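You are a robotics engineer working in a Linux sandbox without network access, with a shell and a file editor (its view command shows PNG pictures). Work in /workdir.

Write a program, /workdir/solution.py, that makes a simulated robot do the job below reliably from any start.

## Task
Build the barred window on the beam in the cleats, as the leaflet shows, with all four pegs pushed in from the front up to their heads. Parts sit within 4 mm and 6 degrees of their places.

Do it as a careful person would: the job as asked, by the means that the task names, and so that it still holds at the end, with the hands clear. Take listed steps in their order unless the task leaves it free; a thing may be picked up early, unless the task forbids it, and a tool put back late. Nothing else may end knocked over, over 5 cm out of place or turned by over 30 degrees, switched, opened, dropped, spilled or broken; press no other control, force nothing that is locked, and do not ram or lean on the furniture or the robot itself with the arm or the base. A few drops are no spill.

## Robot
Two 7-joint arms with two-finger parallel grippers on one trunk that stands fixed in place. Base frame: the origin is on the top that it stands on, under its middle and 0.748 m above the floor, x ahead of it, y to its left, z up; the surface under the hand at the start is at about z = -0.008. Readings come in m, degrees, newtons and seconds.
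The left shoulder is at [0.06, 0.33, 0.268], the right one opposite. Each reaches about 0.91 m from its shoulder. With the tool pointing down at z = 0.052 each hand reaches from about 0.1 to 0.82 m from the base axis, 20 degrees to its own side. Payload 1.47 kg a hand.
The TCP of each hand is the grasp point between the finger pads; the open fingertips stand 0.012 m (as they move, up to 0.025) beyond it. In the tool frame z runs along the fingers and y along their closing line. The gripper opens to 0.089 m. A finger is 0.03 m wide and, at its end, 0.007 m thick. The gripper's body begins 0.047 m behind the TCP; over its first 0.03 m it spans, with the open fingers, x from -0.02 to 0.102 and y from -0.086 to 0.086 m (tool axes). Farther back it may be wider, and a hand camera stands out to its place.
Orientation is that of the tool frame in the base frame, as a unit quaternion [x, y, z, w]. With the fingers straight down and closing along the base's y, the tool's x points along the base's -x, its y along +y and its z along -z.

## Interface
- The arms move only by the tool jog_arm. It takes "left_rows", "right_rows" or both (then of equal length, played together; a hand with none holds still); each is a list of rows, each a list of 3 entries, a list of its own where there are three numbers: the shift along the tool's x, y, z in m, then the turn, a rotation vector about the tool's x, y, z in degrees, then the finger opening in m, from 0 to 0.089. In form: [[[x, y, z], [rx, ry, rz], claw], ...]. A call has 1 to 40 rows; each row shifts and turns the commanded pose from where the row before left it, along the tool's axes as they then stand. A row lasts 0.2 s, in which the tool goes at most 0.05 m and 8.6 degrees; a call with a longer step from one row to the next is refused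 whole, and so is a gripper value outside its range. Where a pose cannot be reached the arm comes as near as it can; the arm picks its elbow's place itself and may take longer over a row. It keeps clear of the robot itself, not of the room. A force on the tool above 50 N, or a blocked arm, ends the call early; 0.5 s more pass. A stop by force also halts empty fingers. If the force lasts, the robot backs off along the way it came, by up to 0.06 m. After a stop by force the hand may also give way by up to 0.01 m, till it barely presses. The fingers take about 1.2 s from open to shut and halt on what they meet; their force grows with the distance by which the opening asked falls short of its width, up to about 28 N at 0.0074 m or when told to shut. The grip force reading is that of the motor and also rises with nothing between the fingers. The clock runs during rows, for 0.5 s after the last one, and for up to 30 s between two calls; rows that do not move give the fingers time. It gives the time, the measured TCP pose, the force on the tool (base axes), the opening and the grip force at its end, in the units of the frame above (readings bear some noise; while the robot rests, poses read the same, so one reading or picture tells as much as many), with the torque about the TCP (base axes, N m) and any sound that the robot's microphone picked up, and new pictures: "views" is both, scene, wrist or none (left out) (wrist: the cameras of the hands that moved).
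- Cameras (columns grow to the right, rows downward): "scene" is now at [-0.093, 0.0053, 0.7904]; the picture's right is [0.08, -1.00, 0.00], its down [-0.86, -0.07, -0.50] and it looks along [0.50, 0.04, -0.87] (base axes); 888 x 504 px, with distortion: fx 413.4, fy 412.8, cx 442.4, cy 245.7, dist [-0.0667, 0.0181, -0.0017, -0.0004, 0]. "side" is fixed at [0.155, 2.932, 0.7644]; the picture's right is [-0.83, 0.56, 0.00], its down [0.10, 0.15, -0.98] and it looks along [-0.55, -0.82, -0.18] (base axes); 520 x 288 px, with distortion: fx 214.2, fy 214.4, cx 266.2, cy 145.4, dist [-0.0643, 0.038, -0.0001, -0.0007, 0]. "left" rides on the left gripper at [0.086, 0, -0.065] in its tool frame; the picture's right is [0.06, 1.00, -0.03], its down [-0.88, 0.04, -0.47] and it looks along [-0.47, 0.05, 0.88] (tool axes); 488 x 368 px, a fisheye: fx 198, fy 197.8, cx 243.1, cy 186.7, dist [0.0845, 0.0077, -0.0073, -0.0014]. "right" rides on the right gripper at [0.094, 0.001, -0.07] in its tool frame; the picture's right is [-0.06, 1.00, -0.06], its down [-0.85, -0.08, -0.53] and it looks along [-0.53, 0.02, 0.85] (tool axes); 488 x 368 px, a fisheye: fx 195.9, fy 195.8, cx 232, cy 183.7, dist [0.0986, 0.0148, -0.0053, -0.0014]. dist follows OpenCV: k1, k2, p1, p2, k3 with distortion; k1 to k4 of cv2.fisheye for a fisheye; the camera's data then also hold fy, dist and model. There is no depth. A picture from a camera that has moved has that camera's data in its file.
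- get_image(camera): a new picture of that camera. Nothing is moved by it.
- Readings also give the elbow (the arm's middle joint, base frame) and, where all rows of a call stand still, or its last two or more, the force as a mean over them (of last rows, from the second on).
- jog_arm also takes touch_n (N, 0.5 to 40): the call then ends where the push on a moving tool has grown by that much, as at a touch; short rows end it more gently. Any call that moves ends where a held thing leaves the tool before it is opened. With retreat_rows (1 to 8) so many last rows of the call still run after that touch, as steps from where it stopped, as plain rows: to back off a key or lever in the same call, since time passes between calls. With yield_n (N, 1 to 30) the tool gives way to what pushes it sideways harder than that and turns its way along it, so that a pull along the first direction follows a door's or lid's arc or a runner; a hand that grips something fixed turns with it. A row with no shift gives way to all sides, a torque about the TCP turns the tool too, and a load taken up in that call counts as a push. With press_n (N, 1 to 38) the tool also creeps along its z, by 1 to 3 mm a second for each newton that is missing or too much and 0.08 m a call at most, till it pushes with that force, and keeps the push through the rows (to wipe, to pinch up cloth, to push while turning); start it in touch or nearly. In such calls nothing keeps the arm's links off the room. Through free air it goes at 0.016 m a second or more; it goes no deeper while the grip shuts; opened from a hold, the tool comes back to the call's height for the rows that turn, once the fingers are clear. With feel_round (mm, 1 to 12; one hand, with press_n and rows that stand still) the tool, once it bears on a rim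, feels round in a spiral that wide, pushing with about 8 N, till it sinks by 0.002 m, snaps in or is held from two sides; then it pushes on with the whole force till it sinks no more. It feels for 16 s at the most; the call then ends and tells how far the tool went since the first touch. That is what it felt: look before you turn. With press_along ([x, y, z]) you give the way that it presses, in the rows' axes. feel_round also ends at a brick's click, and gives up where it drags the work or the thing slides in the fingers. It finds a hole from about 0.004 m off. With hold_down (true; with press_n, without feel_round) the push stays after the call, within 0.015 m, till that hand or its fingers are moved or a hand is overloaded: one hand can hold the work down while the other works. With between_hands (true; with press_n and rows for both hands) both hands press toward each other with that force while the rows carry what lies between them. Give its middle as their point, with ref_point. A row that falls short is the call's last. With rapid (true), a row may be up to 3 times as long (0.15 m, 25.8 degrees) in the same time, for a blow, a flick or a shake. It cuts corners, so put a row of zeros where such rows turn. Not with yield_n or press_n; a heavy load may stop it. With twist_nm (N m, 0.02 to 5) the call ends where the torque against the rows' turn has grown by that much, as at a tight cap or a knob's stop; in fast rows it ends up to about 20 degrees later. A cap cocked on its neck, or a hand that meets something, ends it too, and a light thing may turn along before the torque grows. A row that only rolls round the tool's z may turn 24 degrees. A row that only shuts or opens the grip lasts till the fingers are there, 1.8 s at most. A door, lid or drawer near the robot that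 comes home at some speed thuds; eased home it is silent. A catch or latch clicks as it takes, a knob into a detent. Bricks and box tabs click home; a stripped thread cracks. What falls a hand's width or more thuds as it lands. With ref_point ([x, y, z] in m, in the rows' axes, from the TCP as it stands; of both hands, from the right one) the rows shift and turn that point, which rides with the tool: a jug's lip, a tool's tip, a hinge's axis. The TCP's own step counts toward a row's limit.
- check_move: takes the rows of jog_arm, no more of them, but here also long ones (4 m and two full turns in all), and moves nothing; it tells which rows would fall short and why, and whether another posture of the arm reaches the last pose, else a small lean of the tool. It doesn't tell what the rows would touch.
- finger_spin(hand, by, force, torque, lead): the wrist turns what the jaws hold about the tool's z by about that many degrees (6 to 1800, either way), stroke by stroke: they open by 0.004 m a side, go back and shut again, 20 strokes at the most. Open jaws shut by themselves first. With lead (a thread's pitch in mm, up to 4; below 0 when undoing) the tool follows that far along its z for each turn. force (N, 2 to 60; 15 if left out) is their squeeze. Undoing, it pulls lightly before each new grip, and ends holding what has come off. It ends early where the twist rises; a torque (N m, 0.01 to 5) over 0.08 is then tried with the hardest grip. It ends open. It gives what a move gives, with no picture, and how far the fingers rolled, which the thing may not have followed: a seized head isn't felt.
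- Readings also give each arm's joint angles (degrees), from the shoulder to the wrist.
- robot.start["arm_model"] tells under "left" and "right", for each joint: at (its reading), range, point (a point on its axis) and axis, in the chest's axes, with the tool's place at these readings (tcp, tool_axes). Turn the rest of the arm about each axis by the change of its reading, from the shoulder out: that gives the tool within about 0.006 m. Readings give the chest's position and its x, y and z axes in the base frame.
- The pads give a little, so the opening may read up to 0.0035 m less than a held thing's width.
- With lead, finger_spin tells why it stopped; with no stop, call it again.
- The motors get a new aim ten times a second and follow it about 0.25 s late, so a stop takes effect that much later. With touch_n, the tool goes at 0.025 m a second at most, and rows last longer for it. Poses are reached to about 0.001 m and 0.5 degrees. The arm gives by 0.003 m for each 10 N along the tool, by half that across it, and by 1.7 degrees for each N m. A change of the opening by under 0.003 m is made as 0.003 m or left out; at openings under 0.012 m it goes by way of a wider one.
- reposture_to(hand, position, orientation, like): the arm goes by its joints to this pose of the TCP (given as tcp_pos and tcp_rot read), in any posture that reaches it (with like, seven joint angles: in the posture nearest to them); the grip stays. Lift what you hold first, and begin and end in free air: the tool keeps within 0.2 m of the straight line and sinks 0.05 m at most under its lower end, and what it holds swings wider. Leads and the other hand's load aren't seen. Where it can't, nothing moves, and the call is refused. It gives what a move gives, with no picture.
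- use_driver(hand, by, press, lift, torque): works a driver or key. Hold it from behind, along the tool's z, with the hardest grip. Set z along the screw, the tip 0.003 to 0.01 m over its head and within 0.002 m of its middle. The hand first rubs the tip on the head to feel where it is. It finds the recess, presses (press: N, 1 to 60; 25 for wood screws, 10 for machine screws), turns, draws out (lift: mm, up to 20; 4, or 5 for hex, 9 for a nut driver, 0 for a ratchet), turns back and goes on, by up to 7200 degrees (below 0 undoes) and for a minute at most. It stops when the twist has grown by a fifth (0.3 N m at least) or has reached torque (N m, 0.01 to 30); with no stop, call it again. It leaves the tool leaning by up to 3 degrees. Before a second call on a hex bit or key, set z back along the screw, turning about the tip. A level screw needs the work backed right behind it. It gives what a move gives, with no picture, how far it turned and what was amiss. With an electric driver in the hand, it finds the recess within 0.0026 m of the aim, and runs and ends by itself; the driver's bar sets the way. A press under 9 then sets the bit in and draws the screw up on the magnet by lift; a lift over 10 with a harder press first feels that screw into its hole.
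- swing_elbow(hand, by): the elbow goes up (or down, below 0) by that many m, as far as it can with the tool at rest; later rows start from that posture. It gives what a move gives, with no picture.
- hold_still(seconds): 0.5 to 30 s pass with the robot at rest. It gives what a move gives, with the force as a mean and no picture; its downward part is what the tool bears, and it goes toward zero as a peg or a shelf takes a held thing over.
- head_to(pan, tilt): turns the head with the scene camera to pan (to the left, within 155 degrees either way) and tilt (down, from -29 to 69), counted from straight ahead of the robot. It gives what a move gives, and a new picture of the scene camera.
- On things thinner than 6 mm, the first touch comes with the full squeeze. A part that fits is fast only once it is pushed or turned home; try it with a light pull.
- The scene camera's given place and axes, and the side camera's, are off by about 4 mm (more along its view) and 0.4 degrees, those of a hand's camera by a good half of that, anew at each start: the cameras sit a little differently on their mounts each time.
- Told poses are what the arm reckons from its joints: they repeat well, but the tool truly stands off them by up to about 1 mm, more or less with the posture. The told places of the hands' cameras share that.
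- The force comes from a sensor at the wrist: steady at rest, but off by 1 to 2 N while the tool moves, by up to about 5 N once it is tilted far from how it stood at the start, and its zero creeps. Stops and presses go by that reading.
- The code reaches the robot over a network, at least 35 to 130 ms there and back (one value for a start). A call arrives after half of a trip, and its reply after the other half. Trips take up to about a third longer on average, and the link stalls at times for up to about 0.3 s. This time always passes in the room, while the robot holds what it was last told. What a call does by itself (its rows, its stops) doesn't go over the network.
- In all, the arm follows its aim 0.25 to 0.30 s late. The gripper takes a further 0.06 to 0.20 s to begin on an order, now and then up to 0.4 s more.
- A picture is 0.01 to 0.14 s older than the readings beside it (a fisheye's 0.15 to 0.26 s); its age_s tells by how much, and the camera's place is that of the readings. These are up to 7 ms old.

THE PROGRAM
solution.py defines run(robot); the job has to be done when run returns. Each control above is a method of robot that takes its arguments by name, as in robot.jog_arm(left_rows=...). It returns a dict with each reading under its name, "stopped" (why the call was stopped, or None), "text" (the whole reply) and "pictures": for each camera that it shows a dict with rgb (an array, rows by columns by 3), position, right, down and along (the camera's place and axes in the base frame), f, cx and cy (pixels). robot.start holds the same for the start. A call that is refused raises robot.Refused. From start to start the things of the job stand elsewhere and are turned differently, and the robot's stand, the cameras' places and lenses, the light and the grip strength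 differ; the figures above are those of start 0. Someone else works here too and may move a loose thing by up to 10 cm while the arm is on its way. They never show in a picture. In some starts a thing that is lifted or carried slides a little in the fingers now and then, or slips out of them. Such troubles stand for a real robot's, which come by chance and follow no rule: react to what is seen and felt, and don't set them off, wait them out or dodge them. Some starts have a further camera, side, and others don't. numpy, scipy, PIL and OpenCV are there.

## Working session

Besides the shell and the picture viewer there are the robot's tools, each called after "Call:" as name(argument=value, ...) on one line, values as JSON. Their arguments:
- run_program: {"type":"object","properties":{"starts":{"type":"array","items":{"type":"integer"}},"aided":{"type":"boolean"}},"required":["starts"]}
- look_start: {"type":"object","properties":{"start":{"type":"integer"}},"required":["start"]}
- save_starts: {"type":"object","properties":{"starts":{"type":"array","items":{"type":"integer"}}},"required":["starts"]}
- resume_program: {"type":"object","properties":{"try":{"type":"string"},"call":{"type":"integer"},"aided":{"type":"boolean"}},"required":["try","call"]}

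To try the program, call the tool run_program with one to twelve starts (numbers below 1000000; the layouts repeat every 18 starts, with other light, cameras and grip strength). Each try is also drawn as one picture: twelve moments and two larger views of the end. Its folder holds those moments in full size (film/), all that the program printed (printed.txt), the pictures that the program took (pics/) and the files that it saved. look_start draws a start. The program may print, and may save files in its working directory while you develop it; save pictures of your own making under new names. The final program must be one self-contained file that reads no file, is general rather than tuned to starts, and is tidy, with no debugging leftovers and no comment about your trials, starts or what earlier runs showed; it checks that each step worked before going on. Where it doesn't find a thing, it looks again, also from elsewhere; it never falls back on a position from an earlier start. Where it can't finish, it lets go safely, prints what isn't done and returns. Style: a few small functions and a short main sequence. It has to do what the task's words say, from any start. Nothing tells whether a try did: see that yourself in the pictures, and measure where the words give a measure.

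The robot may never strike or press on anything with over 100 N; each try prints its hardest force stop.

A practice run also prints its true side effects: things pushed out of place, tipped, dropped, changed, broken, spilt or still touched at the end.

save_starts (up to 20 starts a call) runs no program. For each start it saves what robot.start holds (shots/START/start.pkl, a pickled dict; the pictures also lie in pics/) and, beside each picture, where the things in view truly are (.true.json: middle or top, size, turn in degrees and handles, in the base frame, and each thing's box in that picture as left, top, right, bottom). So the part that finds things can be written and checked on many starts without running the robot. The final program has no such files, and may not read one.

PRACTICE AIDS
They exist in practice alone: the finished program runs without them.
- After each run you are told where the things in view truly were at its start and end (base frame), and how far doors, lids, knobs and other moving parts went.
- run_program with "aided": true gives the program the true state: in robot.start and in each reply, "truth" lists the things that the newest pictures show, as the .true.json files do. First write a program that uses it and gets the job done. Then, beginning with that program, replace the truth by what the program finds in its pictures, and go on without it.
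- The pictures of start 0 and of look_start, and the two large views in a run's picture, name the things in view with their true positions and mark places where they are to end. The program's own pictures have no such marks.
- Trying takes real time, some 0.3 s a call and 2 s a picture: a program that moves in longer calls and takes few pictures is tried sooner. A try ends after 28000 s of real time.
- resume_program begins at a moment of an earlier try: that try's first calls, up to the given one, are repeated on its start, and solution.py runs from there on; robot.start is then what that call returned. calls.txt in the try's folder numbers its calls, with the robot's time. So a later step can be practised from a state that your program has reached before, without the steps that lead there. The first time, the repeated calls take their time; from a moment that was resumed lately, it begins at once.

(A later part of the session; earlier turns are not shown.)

```bash
cd /workdir && cat src/k_main.py src/g_survey.py dev/hook.py
```

```text
# ---------------------------------------------------------------- the job

Step = namedtuple("Step", "kind x z entry leeway reach")  # reach: how far off the part's mates stand
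STEPS = [*(Step("post", side * POST_X, 0.115, 0.03, 0, 0) for side in SIDES),
         *(Step("bar", x, 0.115, 0.021, 0, 0) for x in BAR_X[::-1]),
         *(Step("collar", x, 0.062, 0.171, 0.138, 0.02) for x in BAR_X[[0, -1]]),
         Step("strap", 0, 0.087, 0.127, 0.088, 0.13),
         *(Step("collar", x, 0.112, 0.121, 0.088, 0.02) for x in BAR_X[[0, -1]]),
         Step("strap", 0, 0.137, 0.077, 0.038, 0.13),
         Step("top beam", 0, 0.21, 0.03, 0, 0.2),
         *(Step("peg", side * POST_X, z, 0.048, 0.033, z) for z, side in product((0.024, 0.206), SIDES))]


def place_of(site, step):
    """Pegs come from the front, all else from above."""
    y, out, hover, kinds = ((-0.033, -site.beam.pose[:3, 1], 0.009, ["top beam"]) if step.kind == "peg"
                            else (0, Z, 0.032, ["bar", "post"]))
    mates = [part for part in site.built
             if part.kind in kinds and np.linalg.norm((part.centre - site.point(step.x, 0))[:2]) < step.reach]
    return Place(site.at(step.x, y, step.z), out, step.entry * site.beam.scale, step.leeway * site.beam.scale, mates, hover)


def follow_board(site, views):
    """Sees whether a push has slid the board, and if so, notes where all that is on it has gone."""
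    def trial(back):
        beam = site.beam.moved(site.at(0, back, 0))
        return fit([(beam, *level(beam, (6, 6, 0), (0, 0, 2)))], views, site.parts(site.beam), (9, *FAR))[0] - back, beam

    support, beam = best(map(trial, (0, 0.007, 0.014)))
    slid = beam.pose @ inverse(site.beam.pose)
    log("BOARD", round(support, 2), ((inverse(site.beam.pose) @ beam.pose)[:2, 3] * 1000).round(1), round(apart(slid, UPRIGHT)[1], 2))
    if support > 0.45 and np.abs(carry(beam.pose - site.beam.pose, beam.corners)).max() > 0.0025:
        for part in site.parts() + site.lost:
            part.pose = slid @ part.pose


def seen_out(site, part, place, views):
    """How far the views show a part to stand out of its seat; None where they don't show it on its way in."""
    def trial(out):
        guess = part.moved(pose(out * place.out) @ place.seat)
        return fit_beside(site, guess, level(guess, 2, 1.5), (), views)[0], guess.pose

    support, seen = best(map(trial, [0] if part.kind == "bar" else np.arange(0, place.entry, 0.004)))
    log("SEEN", part.kind, round(support, 2), views and ((inverse(place.seat) @ seen)[:3, 3] * 1000).round(1), views and np.degrees(rotvec(inverse(place.seat) @ seen)).round(1)); dump(views, [part.moved(seen), site.beam], "c")
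    if support < 0.42 or np.linalg.norm(np.cross((seen - place.seat)[:3, 3], place.out)) > 0.005:
        return None
    part.pose = seen
    return (seen - place.seat)[:3, 3] @ place.out


def bring_home(site, part, step):
    """Looks whether a part is in its place, and pushes it in where it stands out. Tells whether it is home."""
    for force in (15, 20, 26, None):
        views, place = [], place_of(site, step)
        site.keep_out = swept(place.seat @ part.solids, (place.leeway + SLACK) * place.out)
        for arm, side in zip(site.arms, SIDES):
            views += look_at(site, arm, place.seat[:3, 3], 0.15 + 0.5 * part.corners.max(),
                             (-0.6 * side, 1, -0.7), (-0.6 * side, -1, -0.7))
        if not views:
            raise NoWay(f"the {part.kind} can't be looked at")
        if part.kind == "peg":
            follow_board(site, views)
        place = place_of(site, step)
        out = seen_out(site, part, place, views)
        if out is None:
            return False
        site.keep_out = NO_BOXES
        if out < 0.0025 or part.kind == "bar":  # a bar that stands upright in its hole has dropped home
            site.lost.remove(part)
            site.built.append(part.moved(place.seat))
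            return True
        if force:
            press_home(site, part, place, force)
    raise Trouble(f"a {part.kind} won't go home")


def carry_out(site, plan):
    logplan(site, plan)
    take(site, plan)
    (put_in if plan.place.entry else set_down)(site, plan.arm, plan.place)


def build_in(site, step, doubt):
    """One move toward having a part in its place. Tells whether it is in."""
    kind = step.kind
    for part in [part for part in site.lost[::-1] if part.kind == kind]:
        if np.linalg.norm((part.centre - site.point(step.x, 0))[:2]) < 0.1 and bring_home(site, part, step):
            return True
        look_for(site, part)
    place, hopeless = place_of(site, step), set()
    parts = sorted((part for part in site.loose if part.kind == kind),
                   key=lambda part: np.linalg.norm(part.centre - place.seat[:3, 3]))
    plan = cheapest((plan_move(site, part, part.pose, place, doubt, hopeless) for part in parts), 2 + doubt)
    plan = plan or cheapest((plan_stopover(site, part, place, doubt, hopeless) for part in parts), np.inf)
    if not plan:
        for part in parts:
            site.lose(part, doubted=True)
        raise Trouble(f"no {kind} can be gripped")
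    carry_out(site, plan)
    return False


def clear_top_beam(site, doubt):
    """One move toward having the top beam where the bars won't hem it in. Tells whether it is there."""
    for part in [part for part in site.lost if part.kind == "top beam"]:
        look_for(site, part)
    for part in site.loose:
        if part.kind == "top beam" and clearance(part.cores()[None], site.frame @ WORK_SPACE)[0] < 0:
            plan = plan_stopover(site, part, Place(site.at(0, 0, 0.21), Z, 0.03), doubt, set())
            if not plan:
                raise Trouble("there is no room for the top beam")
            carry_out(site, plan)
            return False
    return True


def empty_hands(site):
    """Sets down what a hand still holds, and notes what it has lost."""
    site.keep_out = NO_BOXES
    for arm in site.arms:
        if arm.load:
            arm.grip(0)
            if arm.opening > 0.004:
                put_aside(site, arm)
                continue
            arm.load.pose = arm.pose @ arm.hold
            site.lose(arm.load)
            arm.load = None


def persist(site, move, *arguments):
    """Repeats a move till it tells that it is done, choosing more freely after each trouble."""
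    troubles = 0
    for arm in site.arms:
        arm.refused = NO_POSTURES
    for _ in range(20):
        try:
            empty_hands(site)
            if move(site, *arguments, min(0.3 * troubles, 1.5)):
                return save(site)
        except Trouble as trouble:
            troubles += 1
            log("TROUBLE", trouble)
    raise Trouble("gave up")


def run(robot):
    site = Site(robot)
    if not restore(site):
        survey(site)
        save(site)
    done = len(site.built)
    for step in STEPS[done:]:
        if step.kind == "bar":
            persist(site, clear_top_beam)
        persist(site, build_in, step)
    for arm in site.arms:
        make_room(site, arm)


# ---------------------------------------------------------------- finding the parts

KIT = {  # how many there are, and the part of the bench where they are looked for first
    "top beam": (1, (-0.03, 0.03), (0.07, 0.12)), "post": (2, (0.2, 0.65), (-0.2, 0.3)),
    "strap": (2, (-0.22, 0.22), (0.13, 0.2)), "bar": (6, (-0.45, -0.25), (-0.12, 0.12)),
    "collar": (4, (0, 0.55), (-0.33, 0.08)), "peg": (4, (-0.16, 0.16), (-0.13, -0.04))}
RACKS = ([("bar", x, y, 0.1) for x, y in product((-0.316, -0.386), (-0.065, 0, 0.065))]
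         + [("post", x, 0.083, 0.106) for x in (0.32, 0.389)])
OVERVIEW = [((0.42, 0.1), (0.1, 0.3, -1)), ((-0.3, 0.03), (-0.4, 0.2, -1)), ((0.05, 0.08), (0.4, 0.2, -1)),
            ((0.12, -0.2), (0.2, -0.5, -1)), ((-0.3, 0), (0.5, -0.1, -1)), ((0.45, -0.15), (-0.2, -0.4, -1)),
            ((0.22, -0.17), (-0.1, -0.4, -1)), ((0.35, 0.05), (0.6, 0, -1)), ((0.3, 0.08), (-0.6, 0, -1))]
SURE, LIKELY = 0.55, 0.38


def level(part, mm, degrees):
    """A part's freedom to move along and about the base frame's axes."""
    return pose(part.centre), spread(mm, degrees)


def find_beam(site):
    views = [site.view(arm) for arm in site.arms]
    for y in (0.15, -0.15, 0.35, -0.35, 0, None):
        score, beam = best(map(spot_beam, views))
        if score > 0.45 and fit([(beam, *level(beam, 8, (0, 0, 2)))], views, (), (5, 4, 3, 2, 1.5), True)[0] > 0.55:
            site.beam = beam
            return
        if y is not None:
            views += look_at(site, site.nearer((0, y)), np.array([0.33, y, 0]), 0.4, (0.2, 0, -1))
    raise Trouble("the bottom beam was not found")


def overview(site):
    return sum((look_at(site, site.arms[spot[0] > 0.15], site.point(*spot), 0.36, sight) for spot, sight in OVERVIEW), [])


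def close_ups(site):
    """Views of the beam from four sides with each hand."""
    views = []
    for arm, side in zip(site.arms, SIDES):
        make_room(site, arm)
        for x, sight in ((0.05, (0, 0.6, -1)), (0, (0.7, 0, -1)), (-0.05, (0, -0.6, -1)), (0, (-0.7, 0, -1))):
            views += look_at(site, arm, site.point(x * side, -0.03, 0.03), 0.17, sight)
    return views


def calibrate(site, views):
    fit([(site.beam, *level(site.beam, 8, (0, 0, 2)))], views, site.loose, FAR, calibrate=True)


def find_leaflet(site, views):
    """Finds where along the back of the board the white leaflet stands."""
    xs = np.arange(-0.4, 0.401, 0.01)
    points = carry(site.frame @ shift(y=0.262) @ turn(X, -28), np.array(list(product(xs, [0], np.arange(0.02, 0.2, 0.01)))))
    white, count = 0, 1
    for view in views:
        seen, grey = view.sees(points, NO_BOXES), view.picture["rgb"].min(2)
        u, v = np.rint(view.project(points)[0].T * seen).astype(int)
        white += (seen * grey[v, u] / np.percentile(grey, 98)).reshape(len(xs), -1).sum(1)
        count += seen.reshape(len(xs), -1).sum(1)
    site.leaflet = leaflet(xs[np.convolve(white / count, np.ones(45), "same").argmax()], 0.24)


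def locate(site, kind, region, views, fallen=False):
    """Searches a region (a flat box) in the views for one more part of a kind; gives a score and the best guess."""
    def trial(guess):
        score = confirm(guess, views, site.parts(), level(guess, 4, 5), evidence=1.2 * len(part.edges))
        perch = carry(guess.pose, part.corners)[:, 2].min() - site.beam.centre[2]
        if any(clearance(guess.boxes()[None], old.boxes())[0] < 0 for old in site.doubted if old.kind == kind):
            score *= 0.8
        free = clearance(guess.cores()[None], np.vstack([solids, shift(z=0.02) @ MAST]))[0] > -0.003
        return (score - np.clip(3 * (perch - 0.015), 0, 0.1)) * free, guess

    part, found = Part(kind, None, site.beam.scale), []
    solids = np.vstack([site.solids(), MAST] + [arm.column for arm in site.arms])
    for _ in range(3):
        area = region
        for _ in range(2):
            spots = carry(area, RANDOM.uniform(-1, 1, (18000, 3)) * RANDOM.choice([1, 1, 1, 1, 0.2], (18000, 1)))
            score, guess = best(map(trial, search(part, resting_poses(part, spots, solids, fallen), views, solids)))
            area = pose(guess.centre, 0.03 * np.eye(3)) if guess else region
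            found.append((score, guess))
        if best(found)[0] > SURE + 0.15 * fallen:
            break
    log("locate", kind, round(best(found)[0], 2), best(found)[1] and (inverse(site.beam.pose) @ best(found)[1].pose)[:3, 2:].T.ravel().round(3))
    return best(found)


def missing(site, kind):
    return KIT[kind][0] - sum(part.kind == kind for part in site.parts())


def locate_all(site, kinds, views):
    for kind in kinds:
        while missing(site, kind):
            score, part = locate(site, kind, site.frame @ box(*KIT[kind][1:], (0, 0)), views)
            if score < LIKELY:
                break
            site.loose.append(part)


def survey(site):
    """Finds the beam and the loose parts, and calibrates the hand cameras on the beam."""
    find_beam(site)
    views = overview(site)
    calibrate(site, views)
    find_leaflet(site, views)
    for kind, *hole in RACKS:
        part = Part(kind, site.at(*hole), site.beam.scale)
        if confirm(part, views, site.parts(), level(part, (3, 3, 1), 1.5)) > LIKELY - 0.08 * (kind == "post"):
            site.loose.append(part)
    locate_all(site, ("top beam", "post"), views)
    site.keep_out = UNSURVEYED if missing(site, "post") or missing(site, "bar") else shift(z=-0.17) @ UNSURVEYED
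    views += close_ups(site)
    calibrate(site, views)
    for part in site.loose:
        part.scale = site.beam.scale
        log("again", part.kind, confirm(part, views, site.parts(part), level(part, 3, 2)))
    locate_all(site, KIT, views)
    site.keep_out = NO_BOXES
    site.lost = [Part(kind, site.at(*np.mean(KIT[kind][1:], 1), 0), site.beam.scale)
                 for kind in KIT for _ in range(missing(site, kind))]


def look_round(site, spot, distance):
    """Views of a spot from three sides."""
    sights = turn(Z, RANDOM.uniform(0, 120) + np.arange(0, 360, 120))[:, :3, :3] @ (0.6, 0, -1)
    make_room(site, site.nearer(spot))
    return sum((look_at(site, site.nearer(spot), spot, distance, sight) for sight in sights), [])


def look_for(site, lost):
    """Looks for a part that has moved or fallen: first round where it was, then all over the bench."""
    near, anywhere = pose(lost.centre, 0.17 * np.eye(3)), site.frame @ box((-0.7, 0.7), (-0.4, 0.35), (0, 0))
    site.keep_out = np.vstack([site.keep_out, shift(z=-0.16) @ UNSURVEYED])
    views, found = look_round(site, lost.centre * (1, 1, 0), 0.2 + 1.5 * min(lost.corners.max(), 0.12)), []
    for attempt, region in enumerate((near, near, anywhere, anywhere)):
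        if attempt == 2:
            views += overview(site)
        score, part = locate(site, lost.kind, region, views, fallen=True)
        if score > 0.22:
            views += look_round(site, part.centre, 0.13 + 0.5 * part.corners.max())
            found.append(locate(site, lost.kind, pose(part.centre, 0.04 * np.eye(3)), views, fallen=True))
        if best(found)[0] > SURE - 0.1 * (lost.kind == "peg"):
            break
    site.keep_out, (score, part) = NO_BOXES, best(found)
    dump(views, [part] if part else [], "l")
    if score > 0.8 * LIKELY:
        site.lost.remove(lost)
        site.loose.append(part)
        while clearance(part.cores()[None], site.frame @ site.leaflet)[0] < 0:
            site.leaflet = shift(y=0.003) @ site.leaflet @ np.diag([0.99, 1, 1, 1])


# ================= dev hook (not part of the final program)
import pickle, time, traceback, sys
np.set_printoptions(precision=4, suppress=True, linewidth=200)
_LOG = open("log.txt", "w", buffering=1)
_S = {"n": 0, "t": 0.0, "site": None, "truth": {}}
def log(*a): print(" ".join(" ".join(map(str, ("[%d %.0fs]" % (_S["n"], _S["t"]), *a))).split()).replace("[ ", "[").replace(" ]", "]"), file=_LOG)
class _Spy:
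    def __init__(s, r): s.r = r; s.start = r.start; s.Refused = r.Refused
    def __getattr__(s, name):
        f = getattr(s.r, name)
        def call(**k):
            try: d = f(**k)
            except s.r.Refused as e:
                log("  rep REFUSED", str(e)[:160]); raise
            _S["n"] += 1; _S["t"] = d.get("time_s", _S["t"]); _S["last"] = d
            if _S["t"] - _S.setdefault("tp", _S["t"]) > globals().get("LIMIT", 700): raise RuntimeError("no progress")
            for p in d.get("pictures", {}).values(): p["n"] = _S["n"]
            if d.get("truth"): _S["truth"][_S["n"]] = d["truth"]
            h = "left" if "left_rows" in k or "left" in (k.get("hand"), k.get("camera")) else "right"
            known = ('left_', 'right_', 'time_s', 'chest', 'head pan', 'left joints allow', 'right joints allow', 'truth', 'stops so far')
            extra = [l[:260] for l in d["text"].split("\n") if not l.startswith(known)]
            opts = {a: (np.round(b, 3).tolist() if isinstance(b, (list, float)) else b) for a, b in k.items() if not a.endswith("rows") and a not in ("hand", "camera", "position", "orientation", "like")}
            if name == "check_move":
                if "fall short" in " ".join(d) or _S["n"] < 5: log("  check", h, extra)
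            elif name == "get_image": log("  pic", h)
            else:
                T = pose(d[h + "_tcp_pos"], Rotation.from_quat(d[h + "_tcp_rot"]).as_matrix())
                site = _S["site"]
                W = site.beam.pose if site and site.beam else np.eye(4)
                T = inverse(W) @ T; G = inverse(W) @ _S.get("goal", W)
                extra = [e for e in extra if not e.startswith("stopped in row")]
                log("  " + name[:3], h, len(k.get(h + "_rows", [])), opts or "", "p", (T[:3, 3] * 1000).round(1), "t%.0f" % lean(-T[:3, 2]), "e", ((T - G)[:3, 3] * 1000).round(1), np.degrees(rotvec(T @ inverse(G))).round(1), "F", (np.array(d[h + "_wrist_force"]) @ W[:3, :3]).round(1),
                    "M", (np.array(d[h + "_wrist_torque"]) @ W[:3, :3]).round(2), "w %.1f" % (1000 * d[h + "_opening"]), "q", np.round(d[h + "_joint angles"]).astype(int), (d["stopped"] or "").replace("the force on the tool changed by as much as was asked; the commanded pose now lies on the row's line, as far along as the tool got", "TOUCH"), extra or "")
            return d
        return call
def _vdump(v): return dict(picture=v.picture, arm=v.arm.name, hands=v.hands, err=v.arm.camera_error)
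_Site_init = Site.__init__
def _init(self, robot): _Site_init(self, robot); _S["site"] = self
Site.__init__ = _init
RESUME = globals().get("RESUME")
def _pd(ps): return [(p.kind, p.pose.tolist(), float(p.scale)) for p in ps]
def save(site):
    _S["tp"] = _S["t"]
    st = dict(leaflet=site.leaflet.tolist(), beam=_pd([site.beam]), loose=_pd(site.loose), built=_pd(site.built), err=[a.camera_error.tolist() for a in site.arms], mount=[a.mount.tolist() for a in site.arms],
              model=_S.setdefault("model", site.arms[0].robot.start.get("arm_model")))
    pickle.dump(st, open("state_%04d.pkl" % _S["n"], "wb")); log("SAVED", len(site.built))
def restore(site):
    if not RESUME: return False
    mk = lambda l: [Part(k, np.array(p), s) for k, p, s in l]
    site.beam, site.loose, site.built, site.keep_out = mk(RESUME["beam"])[0], mk(RESUME["loose"]), mk(RESUME["built"]), NO_BOXES
    site.leaflet = np.array(RESUME["leaflet"])
    for a, e, m in zip(site.arms, RESUME["err"], RESUME["mount"]): a.camera_error, a.mount = np.array(e), np.array(m)
    return True
def logplan(site, p):
    W = inverse(site.beam.pose)
    log("PLAN", p.part.kind, p.arm.name, "cost %.1f" % p.cost, "from", (W @ p.part.pose)[:3, 3].round(3), "to", (W @ p.place.seat)[:3, 3].round(3), "tilts %.0f %.0f" % (lean(-(p.part.pose @ p.take)[:3, 2]), lean(-(p.place.seat @ p.give)[:3, 2])),
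        "toolx", (W @ p.place.seat @ p.give)[:3, 0].round(1), np.degrees(p.q_take).round(), np.degrees(p.q_give).round())
def dump(views, parts, tag="v"):
    vs = [dict(_vdump(v), picture=dict(v.picture, rgb=cv2.imencode(".png", v.picture["rgb"])[1])) for v in views]
    site = _S["site"]
    pickle.dump(dict(views=vs, parts=_pd(parts), all=_pd(site.parts()), tools={a.name: (a.pose, a.hold if a.load else None) for a in site.arms}), open("%s_%04d.pkl" % (tag, _S["n"]), "wb"))
def note(site, views, parts, arm, load, trials, supports, drift):
    D = inverse(arm.pose) @ load.pose @ inverse(arm.hold)
    log("sight", load.kind, np.round(trials, 2), np.round(supports[1:], 2), "dhold", (D[:3, 3] * 1000).round(1), np.degrees(rotvec(D)).round(1), "drift", (drift @ site.beam.pose[:3, :3] * 1000).round(1))
    dump(views, parts)
def _wrap(name):
    f = getattr(Arm, name)
    def g(self, *a, **k):
        _S["goal"] = a[-1] if name == "move" else self.chain.forward(a[0][None])[0][0]
        return f(self, *a, **k)
    setattr(Arm, name, g)
_wrap("move"); _wrap("reposture")
_run = run
def run(robot):
    t0 = time.time(); c0 = time.process_time()
    spy = _Spy(robot)
    if RESUME:
        _S["n"] = RESUME["n"]
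        spy.start = dict(spy.hold_still(seconds=0.5), arm_model=RESUME["model"], pictures={n: spy.get_image(camera=n)["pictures"][n] for n in ("left", "right")})
    try: _run(spy)
    except Exception: log(traceback.format_exc()); print(traceback.format_exc()[-200:])
    print("built", len(_S["site"].built), "calls %d robot %.0fs real %.0fs cpu %.0fs" % (_S["n"], _S["t"], time.time() - t0, time.process_time() - c0))
    if _S["truth"]: pickle.dump(_S["truth"], open("truth.pkl", "wb"))
```

```bash
cd /workdir && cat src/d_vision.py
```

```text
# ---------------------------------------------------------------- seeing

TINT_SPREAD = np.array([0.4, 0.06, 0.2])
NEAR, FAR = (3, 2, 1.5, 1.5), (6, 4, 3, 2, 1.5, 1.5)  # pixels within which edges are paired, round by round
BREEDING = (  # survivors, children of each, their scatter in m, edge map, edge samples
    (1000, 1, 0, 0, 24), (300, 10, 0.008, 0, 40), (120, 20, 0.007, 0, 60), (60, 30, 0.006, 0, 80),
    (30, 40, 0.005, 0, 100), (20, 50, 0.003, 0, 150), (10, 60, 0.0015, 1, 300))


class View:
    """A picture of a hand camera, with the boxes of the hands that stand in it."""

    def __init__(self, picture, arm, hands):
        self.picture, self.arm, self.hands = picture, arm, hands
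        self.told = camera_pose(picture)
        smooth = cv2.GaussianBlur(picture["rgb"].astype(np.float32), (0, 0), 0.7)
        self.image = smooth + 1.5 * cv2.GaussianBlur(smooth - smooth.mean(2, keepdims=True), (0, 0), 0.7)
        tints = np.log(smooth + 4) @ np.float32([[1 / 3, 1, 0], [1 / 3, -1, 1], [1 / 3, 0, -1]])
        self.tints = tints - np.median(tints[20:-140:4, 60:-60:4], (0, 1))

    @property
    def eye(self):
        return self.told @ twist(self.arm.camera_error)

    def pixels(self, local):
        """Where points given in the camera's frame appear, and whether they are in the picture."""
        lens, (k1, k2, k3, k4) = self.picture, map(float, self.picture["dist"])
        off_axis = np.sqrt(local[..., 0] ** 2 + local[..., 1] ** 2) + 1e-9
        angle = np.arctan2(off_axis, local[..., 2])
        square = angle * angle
        gain = angle * (1 + square * (k1 + square * (k2 + square * (k3 + square * k4)))) / off_axis
        u, v = lens["f"] * gain * local[..., 0] + lens["cx"], lens["fy"] * gain * local[..., 1] + lens["cy"]
        rows, columns = self.image.shape[:2]
        return np.stack([u, v], -1), (angle < 1.12) & (u > 4) & (v > 4) & (u < columns - 5) & (v < rows - 5)

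    def project(self, points):
        return self.pixels(carry(inverse(self.eye), points))

    @cached_property
    def edge_maps(self):
        """How well an edge of each of eight directions stands out near each pixel: coarse, then fine."""
        dx, dy = (cv2.Sobel(self.image, -1, k, 1 - k, ksize=1) for k in (1, 0))
        light = cv2.blur(self.image.mean(2), (7, 7)) + 15
        xx, xy, yy = (dx * dx).sum(2), (dx * dy).sum(2), (dy * dy).sum(2)
        strength, doubled = np.clip(np.sqrt(xx + yy) / light / 0.3 - 0.25, 0, 1), np.arctan2(-2 * xy, yy - xx)
        maps = np.dstack([strength * np.clip(2 * np.cos(doubled - k * np.pi / 4) - 0.8, 0, 1) for k in range(8)])
        near = [cv2.GaussianBlur(cv2.dilate(maps, np.ones((3, 3))), (0, 0), 2), cv2.GaussianBlur(maps, (0, 0), 0.7)]
        return np.array([100 * (level - cv2.blur(level, (25, 25))) for level in near]).astype(np.int8)

    def scores(self, edges, poses, level):
        """How well the edge samples lie on the picture's edges, for many poses."""
        local, edges = (inverse(self.eye) @ poses)[:, :3].astype(np.float32), edges.astype(np.float32)
        points, tangents, face_a, face_b = (
            np.moveaxis(np.moveaxis(local[..., :3], 1, 0) @ edges[:, k:k + 3].T, 0, -1) for k in (0, 3, 6, 9))
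        points += local[:, None, :, 3]
        sight = -unit(points)
        facing = np.maximum((face_a * sight).sum(-1), (face_b * sight).sum(-1)) > 0.12
        if edges[:, 12].any():
            points, facing = points + edges[:, 12:] * unit(np.cross(tangents, sight)), facing | (edges[:, 12] != 0)
        uv, inside = self.pixels(points)
        run, seen = self.pixels(points + 0.001 * tangents)[0] - uv, inside & facing
        direction = np.rint(np.arctan2(run[..., 1], run[..., 0]) * (8 / np.pi)).astype(int) & 7
        u, v = (np.rint(uv[..., k] * seen).astype(int) for k in (0, 1))
        return (self.edge_maps[level][v, u, direction] * seen).sum(1) / (facing.sum(1) + 3) / 100

    def likeness(self, part, poses):
        """How much of the part, in each pose, covers pixels of its own tint rather than the bench's."""
        uv, inside = self.project(carry(poses, part.spine(9)))
        u, v = (np.rint(uv[..., k] * inside).astype(int) for k in (0, 1))
        tint = np.array(TINTS[part.kind])
        return (inside * (1 + np.tanh((self.tints[v, u] - 0.6 * tint) @ (tint / TINT_SPREAD ** 2) / 2)) / 2).mean(-1)

    def sees(self, points, screens):
        return self.project(points)[1] & ~hidden(self.eye[:3, 3], points, np.vstack([self.hands, screens]), 0.01)

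    def match(self, part, eye, cores, reach):
        """Pairs the part's visible edge samples with picture edges up to reach pixels off.

        Gives the points, each one's offset in pixels, that offset's slope in space, and the edge's strength.
        """
        edges, own_eye = part.edges, (inverse(part.pose) @ eye)[:3, 3]
        sight = unit(own_eye - edges[:, :3])
        facing = np.maximum((edges[:, 6:9] * sight).sum(1), (edges[:, 9:12] * sight).sum(1)) > 0.12
        points = carry(part.pose, edges[:, :3] + edges[:, 12:] * unit(np.cross(edges[:, 3:6], sight)))
        uv, inside = self.pixels(carry(inverse(eye), points))
        seen = inside & (facing | (edges[:, 12] != 0)) & ~hidden(eye[:3, 3], points, np.vstack([cores, self.hands]))
        points, uv, tangents = points[seen], uv[seen], edges[seen, 3:6] @ part.pose[:3, :3].T
        if not seen.any():
            return points, np.zeros(0), points, np.zeros(0)
        flow = (self.pixels(carry(inverse(eye), points[:, None] + 1e-5 * np.eye(3)))[0] - uv[:, None]) / 1e-5
        along = unit((tangents[:, None] @ flow)[:, 0])
        across, steps = along[:, ::-1] * (1, -1), np.arange(-reach - 1, reach + 1.1, 0.5)
        lines = uv[:, None] + steps[:, None] * across[:, None]
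        colours = sum(cv2.remap(self.image, (lines + k * along[:, None]).astype(np.float32), None, cv2.INTER_CUBIC)
                      for k in (-1, 0, 1)) / 3
        change = np.linalg.norm(colours[:, 2:] - colours[:, :-2], axis=2) / (colours.mean((1, 2))[:, None] + 15)
        before, here, after = change[:, :-2], change[:, 1:-1], change[:, 2:]
        peaks = np.where((here >= before) & (here >= after), np.minimum(here / 0.2, 1.5), 0)
        pick = np.arange(len(uv)), np.argmax(peaks * np.exp(-(steps[2:-2] / reach) ** 2), 1)
        offsets = steps[2:-2][pick[1]] + ((before - after) / np.minimum(before - 2 * here + after, -1e-6))[pick] / 4
        return points, offsets, (flow @ across[..., None])[..., 0], np.clip(2 * peaks[pick] - 0.4, 0, 1)


def camera_pose(picture):
    return tidy(pose(picture["position"], np.column_stack([picture["right"], picture["down"], picture["along"]])))


def levers(frame, points, slopes):
    """How offsets change when the points are shifted along and turned about the frame's axes."""
    return np.hstack([slopes @ frame[:3, :3], np.cross(points - frame[:3, 3], slopes) @ frame[:3, :3]])


def spread(mm, degrees):
    return np.r_[np.broadcast_to(mm, 3) / 1000, np.radians(np.broadcast_to(degrees, 3))] + 1e-7


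def fit(free, views, others=(), reaches=NEAR, calibrate=False, sway=1.0, evidence=0):
    """Moves parts onto the pictures' edges by least squares; gives the share of each one's edges that is seen.

    free lists (part, frame, spread): how far the part may shift along and turn about that frame's axes.
    Each view may be off its told place, the more so with sway. To calibrate is to fit the kit's scale
    and the hand cameras' mounting errors too. A share is taken of at least evidence edge samples.
    """
    arms = list({view.arm.name: view.arm for view in views}.values()) if calibrate else []
    sigma = np.array([item[2] for item in free] + [sway * spread(0.4, 0.07)] * len(views)
                     + [spread(2.5, 0.3)] * len(arms) + [[0.05 if calibrate else 1e-7] * 6])
    state = np.zeros_like(sigma)
    for k, arm in enumerate(arms, len(free) + len(views)):
        state[k] = arm.camera_error
    first = [(part.pose, part.scale) for part, _, _ in free]
    for reach in reaches:
        cores = np.vstack([part.cores() for part in [item[0] for item in free] + list(others)])
        found = []
        for (i, (part, frame, _)), (j, view) in product(enumerate(free), enumerate(views, len(free))):
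            eye = view.eye @ twist(state[j])
            points, offsets, slopes, strengths = view.match(part, eye, cores, reach)
            J = np.zeros((len(points),) + state.shape)
            J[:, i], J[:, j] = levers(frame, points, slopes), -levers(eye, points, slopes)
            J[:, -1, 0] = ((points - part.centre) * slopes).sum(1)
            if calibrate:
                J[:, len(free) + len(views) + arms.index(view.arm)] = J[:, j]
            found.append((J.reshape(len(J), state.size), offsets, strengths, np.full(len(J), i)))
        J, offsets, strengths, owner = map(np.concatenate, zip(*found))
        misses = offsets
        for _ in range(5):
            weighted = J.T * strengths / (1 + (4 * misses / reach) ** 2) / 0.5 ** 2
            step = np.linalg.solve(weighted @ J + np.diag(sigma.ravel() ** -2),
                                   weighted @ offsets - (state / sigma ** 2).ravel())
            misses = offsets - J @ step
        state += step.reshape(state.shape)
        for (part, frame, _), (at, scale), change in zip(free, first, state):
            part.pose, part.scale = tidy(frame @ twist(change) @ inverse(frame) @ at), scale * (1 + state[-1, 0])
        for k, arm in enumerate(arms, len(free) + len(views)):
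            arm.camera_error = state[k].copy()
    hits = strengths * (np.abs(misses) < 0.8)
    return [hits[owner == i].sum() / max((owner == i).sum() + 5, evidence) for i in range(len(free))]


def spot_beam(view, height=0.043, grain=0.0015):
    """The best match in a view for the beam's row of dark holes, as (score, beam)."""
    grid = np.stack(np.meshgrid(np.arange(0.05, 0.7, grain), np.arange(-0.7, 0.7, grain), [height], indexing="ij"), -1)
    uv, inside = view.project(grid[:, :, 0])
    flat = np.log(np.abs(cv2.remap(view.image[..., 0], uv.astype(np.float32), None, cv2.INTER_LINEAR)) + 8)
    dark = cv2.GaussianBlur(cv2.morphologyEx(flat, cv2.MORPH_BLACKHAT, np.ones((17, 17))), (0, 0), 2.5) * inside
    blobs = np.argwhere((dark == cv2.dilate(dark, np.ones((13, 13)))) & (dark > 0.2))
    blobs = blobs[np.argsort(-dark[tuple(blobs.T)])[:400]]
    run = (blobs[None] - blobs[:, None]) / np.ptp(BAR_X)
    i, j = np.nonzero((np.abs(np.linalg.norm(run, axis=2) * grain - 0.96) < 0.13) & (run[..., 1] < 0))
    if not len(i):
        return 0, None
    middle, run = (blobs[i] + blobs[j]) / 2, run[i, j]

    def shade(xs, y=0.0):
        at = middle[:, None] + np.array(xs)[:, None] * run[:, None] + y * (run[:, ::-1] * (1, -1))[:, None]
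        return cv2.remap(flat, at[..., ::-1].astype(np.float32), None, cv2.INTER_LINEAR)

    holes = np.r_[BAR_X, -POST_X, POST_X]
    around = np.min([shade(holes + 0.021), shade(holes - 0.021), shade(holes, 0.016), shade(holes, -0.016)], 0)
    scores = np.clip(around - shade(holes), -0.3, 0.6).mean(1)
    k = np.argmax(scores)
    scale = np.linalg.norm(run[k]) * grain
    at = shift(*(grid[0, 0, 0, :2] + middle[k] * grain), height - 0.04 * scale)
    return scores[k], Part("beam", at @ turn(Z, np.degrees(np.arctan2(run[k, 1], run[k, 0]))), scale)


def ground(points, solids, highest=0.07):
    """The height of the topmost thing under each point, leaving out things that are higher than that."""
    heights, corners = np.full((1000, 1000), -1, np.float32), carry(solids, CORNERS)
    for solid in sorted(corners[corners[..., 2].max(1) < highest], key=lambda solid: solid[:, 2].max()):
        cv2.fillConvexPoly(heights, cv2.convexHull(np.int32(solid[:, :2] * 400 + 500)), solid[:, 2].max())
    cells = np.clip(np.int32(points * 400 + 500), 0, 999)
    return heights[cells[..., 1], cells[..., 0]]


def resting_poses(part, spots, solids, fallen):
    """Random poses in which a part might stand, lie or lean over these spots; a fallen one also steeply or high up."""
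    rests = RANDOM.choice(RESTS[part.kind] + [turn(X, 90), turn(X, 180)] * fallen, len(spots))
    tilts = RANDOM.uniform(-25, 25, len(spots)) * RANDOM.choice([0, 0, 0.25, 1] + [2.5] * fallen, len(spots))
    poses = pose(spots * (1, 1, 0)) @ turn(Z, RANDOM.uniform(0, 360, len(spots))) @ turn(Y, tilts) @ rests
    spine, foot = carry(poses, part.spine(21)), carry(poses, part.corners)[..., 2].min(1)
    under = np.where(RANDOM.random((len(spots), 1)) < 0.2 * fallen, ground(spine, solids, 0.25), ground(spine, solids))
    poses[:, 2, 3] = (under - spine[..., 2]).max(1) + spine[..., 2].min(1) - foot
    return poses


def best_views(views, points, screens, count):
    """Weights of the nearest views that show each point."""
    weights = np.array([view.sees(points, screens) / (0.6 + (np.linalg.norm(points - view.eye[:3, 3], axis=1) / 0.4) ** 2)
                        for view in views])
    return weights * (np.argsort(np.argsort(-weights, 0), 0) < count)


def search(part, poses, views, solids):
    """Breeds the guessed poses of a part toward those that the views support; gives the best distinct ones."""
    extent = part.corners.max(0)
    scatter = np.r_[1 + 30 * extent, 1 / np.sqrt((extent ** 2).sum() - extent ** 2)]
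    for survivors, children, noise, level, count in BREEDING:
        shape = len(poses), children, 6
        steps = RANDOM.normal(0, noise, shape) * scatter * (RANDOM.random(shape) < 0.4)
        steps[:, 0] = 0
        centres, brood = poses[:, :3, 3], poses[:, None] @ twist(steps)
        edges, totals = RANDOM.permutation(part.edges)[:count], np.zeros(brood.shape[:2])
        weights = best_views(views, centres, solids if children > 1 else NO_BOXES, 4 + 2 * level)
        for view, weight in zip(views, weights):
            if weight.any():
                tried = brood[weight > 0].reshape(-1, 4, 4)
                scores = view.scores(edges, tried, level) + 0.3 * view.likeness(part, tried)
                totals[weight > 0] += weight[weight > 0, None] * scores.reshape(-1, children)
        order = np.argsort(-totals.max(1) / (weights.sum(0) + 0.5))
        poses = brood[order, totals.argmax(1)[order]]
        cells = np.hstack([np.floor(poses[:, :3, 3] / (0.01 + extent.max() / 10)), np.abs(poses[:, 2, :3]) > 0.7])
        poses = poses[np.sort(np.unique(cells, axis=0, return_index=True)[1])[:2 * survivors]]
        poses = poses[clearance(poses[:, None] @ part.solids, solids, 0.0) > -0.004 - noise][:survivors]
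    return [Part(part.kind, at, part.scale) for at in poses]


def confirm(part, views, others, freedom, **options):
    """Fits a part in the views that show it best; tells how sure it is that the part is there."""
    weights = best_views(views, part.centre[None], np.vstack([other.cores() for other in others]), 6)[:, 0]
    views = [view for view, weight in zip(views, weights) if weight]
    if not views:
        return 0
    support = fit([(part, *freedom)], views, others, **options)[0]
    return support * (0.5 + 0.5 * np.mean([view.likeness(part, part.pose) for view in views]))
```

```bash
cd /workdir && cat tmp/fake.py tmp/p1.py tmp/why.py dev/tr.sh dev/ev.sh; ls runs | tail -30
```

```text
# a kinematic stand-in for the robot
exec(open('/workdir/dev/replay.py').read())
LAY={i:'021_start%d'%(36+i) for i in range(11)}; LAY.update({11:'025_start11',12:'014_start30',13:'014_start31',**{i:'025_start%d'%i for i in range(14,18)}})
EV=[]
def log(*a):
    if a[0] in('TROUBLE','NOWAY','NO WATCHER') or VERB: EV.append(' '.join(map(str,a[:99 if VERB else 2])).replace('TROUBLE ','!'))
    if a[0]=='goto' and float(a[2].split()[1])>5: EV.append('poorview%s'%a[2].split()[1])
VERB=0
def ok(arm,trail):
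    sp=Space(SITE,arm,MAST,SITE.other(arm).q[None]); g=sp.arm_gaps(trail); return g.min()>min(-0.002,g[0]-0.001)
def _move(arm,*way,**k):
    t=arm.chain.follow(arm.q,[arm.aim,*way])
    if t is None or not ok(arm,t): EV.append('STOP'); return False
    arm.q=arm.chain.solve(t[-1:],way[-1],4)[0][0]; arm.aim=arm.pose=way[-1]; return True
def _would(arm,way):
    t=arm.chain.follow(arm.q,[arm.aim,*way]); r=t is not None and ok(arm,t)
    if not r: EV.append('x')
    return r
def _rep(arm,q):
    if not ok(arm,np.linspace(arm.q,q,20)): EV.append('r'); return False
    arm.q=q; arm.aim=arm.pose=arm.chain.forward(q[None])[0][0]; return True
def _grip(arm,o): arm.opening=o if o or not (arm.load or getattr(arm,'taking',0)) else arm.width
def _push(arm,by,f): arm.move(pose(by*(1 if arm.load else 0.3))@arm.aim); arm.pushed=True
Arm.move,Arm.would_reach,Arm.reposture,Arm.grip,Arm.push=_move,_would,_rep,_grip,_push
Site.view=lambda s,a:None
confirm=lambda *a,**k:0.8
sight_in=lambda site,arm,place:place.seat
follow_board=lambda *a:None
_take,_press=take,press_home
def take(site,p):
    EV.append('%s%.1f(%.0f,%.0f%s)%s'%(p.arm.name[0].upper(),p.cost,lean(-(p.part.pose@p.take)[:3,2]),lean(-(p.place.seat@p.give)[:3,2]),',g%.1f'%p.grip.penalty if p.grip.penalty>1 else '','' if p.place.entry else 'stop'))
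    p.arm.width=p.grip.width; p.arm.taking=1
    try: _take(site,p)
    finally: p.arm.taking=0
def press_home(site,part,place,f): _press(site,part,place,f); part.pose=place.seat
seen_out=lambda site,part,place,views:((part.pose-place.seat)[:3,3]@place.out if part.kind=='peg' else 0) if np.linalg.norm(np.cross((part.pose-place.seat)[:3,3],place.out))<0.005 else None
def look_for(site,p):
    if p.kind=='peg': p.pose=shift(*p.centre[:2],ground(p.centre,site.frame@FLOORS)+.0076)@turn(Z,np.degrees(np.arctan2(-p.pose[0,1],p.pose[1,1])))
    site.lost.remove(p); site.loose.append(p); site.keep_out=NO_BOXES
save=lambda s:None
_eh=empty_hands
def empty_hands(site):
    if sum(e[0]=="!" for e in EV)>2: raise TimeoutError
    _eh(site)
def start_site(l,upto=0):
    global SITE
    r=LAY.get(l,l); SITE=site=site_at(r,int(sorted(glob.glob('/workdir/runs/%s/state_*'%r))[0][-8:-4]))
    if r=='025_start11': site.loose.append(Part('post',site.at(.318,.083,.105),site.beam.scale))
    while missing(site,'peg'): site.loose.append(Part('peg',site.at(.045*missing(site,'peg')-.11,-.098,.008),site.beam.scale))
    for step in STEPS[:upto]:
        p=[p for p in site.loose if p.kind==step.kind][0]; site.loose.remove(p); site.built.append(p.moved(place_of(site,step).seat))
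    return site
if __name__=='__main__':
  for l in sys.argv[1:]:
    site=start_site(int(l) if l.isdigit() else l); t=time.time(); out='%s n=%d:'%(l,len(site.loose))
    for k,step in enumerate(STEPS):
        EV.clear()
        try:
            if step.kind=='bar': persist(site,clear_top_beam)
            persist(site,build_in,step)
        except (Trouble,TimeoutError):
            EV[:]=EV[:8]+['FAIL']
            for a in site.arms: a.load=None
            p=([p for p in site.loose if p.kind==step.kind] or [None])[0]
            if p: site.loose.remove(p)
            site.built.append(Part(step.kind,place_of(site,step).seat,site.beam.scale))
        if len(EV)>1+(k==2) or not re.match(r'[LR][012]\.',EV[-1]) or 'g' in EV[-1]: out+=' | %d%s '%(k,step.kind[:2])+' '.join(EV)
        if os.environ.get('V'): print(k,EV[:12],round(time.time()-t),flush=True)
    print(out.replace(' x','x'),'%.0fs'%(time.time()-t),flush=True)
__name__='x'
exec(open('/workdir/tmp/fake.py').read()); exec(open('/workdir/tmp/why.py').read())
_tr=travel
def travel(site,arm,goal,posture,*a):
    try: _tr(site,arm,goal,posture,*a)
    except NoWay:
        if sys._getframe(1).f_code.co_name!='go_to_best':
            print(l,len(site.built),sys._getframe(1).f_code.co_name,arm.name); why(site,arm,goal,posture); raise TimeoutError
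        raise
for l,k in eval(sys.argv[1]):
    site=start_site(l,k); EV.clear()
    with suppress(TimeoutError):
        if k==2: persist(site,clear_top_beam)
        else:
            for step in STEPS[k:]: persist(site,build_in,step)
def why(site,arm,goal,posture):
    space=Space(site,arm,site.obstacles(),site.other(arm).q[None]); riding=arm.riding()
    if arm.load: riding=np.vstack([riding,pose(-0.02*goal[2,:3])@arm.hold@arm.load.solids])
    f=lambda *a:print(' '.join(' '.join(map(str,a)).split()).replace('0.','.').replace('. ',' '))
    f('from',np.degrees(arm.q).round(),arm.aim[:3,3].round(2),'to',np.degrees(posture).round(),goal[:3,3].round(2),'other',np.degrees(site.other(arm).q[:4]).round(),site.other(arm).aim[:3,3].round(2))
    for height in (0,0.1,0.18,0.26,0.33,0.44):
        ends,q,reached=raised(arm,np.array([arm.aim,goal]),np.array([arm.q,posture]),height,0)
        swing=np.linspace(*q,int(np.abs(q[1]-q[0]).max()/0.4)+2)
        way=[arm.aim,ends[0],*arm.chain.forward(swing)[0][1:-1],ends[1],goal]; D=densify(way,0.012,5)
        gaps=space.hand_gaps(D,riding); k=gaps.argmin(); j=clearance(space.boxes[:,None],D[k]@riding).argmin(); i=clearance((D[k]@riding)[:,None],space.boxes).argmin()
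        t=arm.chain.follow(arm.q,way); r=None if t is None else space.arm_gaps(t)
        f(' ',height,'' if reached else 'UNREACHED','gap %.0f (%.0f,%.0f) at %d/%d'%(1000*gaps.min(),1000*gaps[0],1000*gaps[-1],k,len(gaps)),'hand',i,'vs',space.boxes[j,:3,3].round(2),'room',None if t is None else '%.0f at %d/%d'%(1000*r.min(),r.argmin(),len(r)))
#!/bin/sh
# tr.sh RUN : only what is out of the ordinary
/workdir/dev/ev.sh $1 ${2:-0} ${3:-99999} | awk '
/PLAN/ {plan=$0; started=1; next}
!started {next}
/ take / {s=($4=="top")?$6:$5; if (s>0.4 || ($4=="peg" && s>0.25)) next}
/ sight / {s=($4=="top")?$6:$5; l=$0; sub(/.*dhold/,"",l); gsub(/[][-]/," ",l); n=split(l,a," "); m=0; for(i=1;i<=n;i++) if(a[i]+0>m) m=a[i]+0; if (s>0.55 && m<4) next}
/\] out / {if ($4-$8<2.5) next}
/BOARD/ {l=$0; sub(/.*BOARD/,"",l); gsub(/[][-]/," ",l); split(l,a," "); if (a[1]>0.5 && a[3]<3) next}
/SEEN/ {s=($4=="top")?$6:$5; l=$0; sub(/.*SEEN[^[]*/,"",l); gsub(/[][-]/," ",l); n=split(l,a," "); m=0; for(i=1;i<=3;i++) if(a[i]+0>m) m=a[i]+0; if (s>0.55 && m<2.5) next}
/Traceback/ {next}
{if (plan!="") {sub(/ cost [0-9.]*/,"",plan); print plan}; plan=""; sub(/ \[\] dhold/,""); if (/PUSH/) sub(/ \[\[.*/,""); print}' | sed -E 's/^\[([0-9]+) [0-9]+s\]/\1/' | uniq -c -f1 | sed -E 's/^ *1 //; s/^ *([0-9]+) ([0-9]+ )/\1x \2/; s/([[ -])0\./\1./g'
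#!/bin/sh
# ev.sh RUN : events only
grep -vE "^\[[0-9]+ [0-9]+s\] (jog|rep|pic|check|hol|SAVED|again)" /workdir/runs/$1*/log.txt | sed -E 's/ drift .*//; s/ toolx.*//; s/\.0?([] ])/\1/g' | awk -v a=${2:-0} -v b=${3:-99999} '{n=substr($1,2)+0; if(n>=a&&n<=b) print}' | cut -c1-130
014_start30
014_start31
015_start31
016_start31
017_start31
018_start31
019_start31
020_start31
021_start36
021_start37
021_start38
021_start39
021_start40
021_start41
021_start42
021_start43
021_start44
021_start45
021_start46
021_start47
022_start0
022_start1
023_start0
024_start0
025_start11
025_start14
025_start15
025_start16
025_start17
026_start40
```

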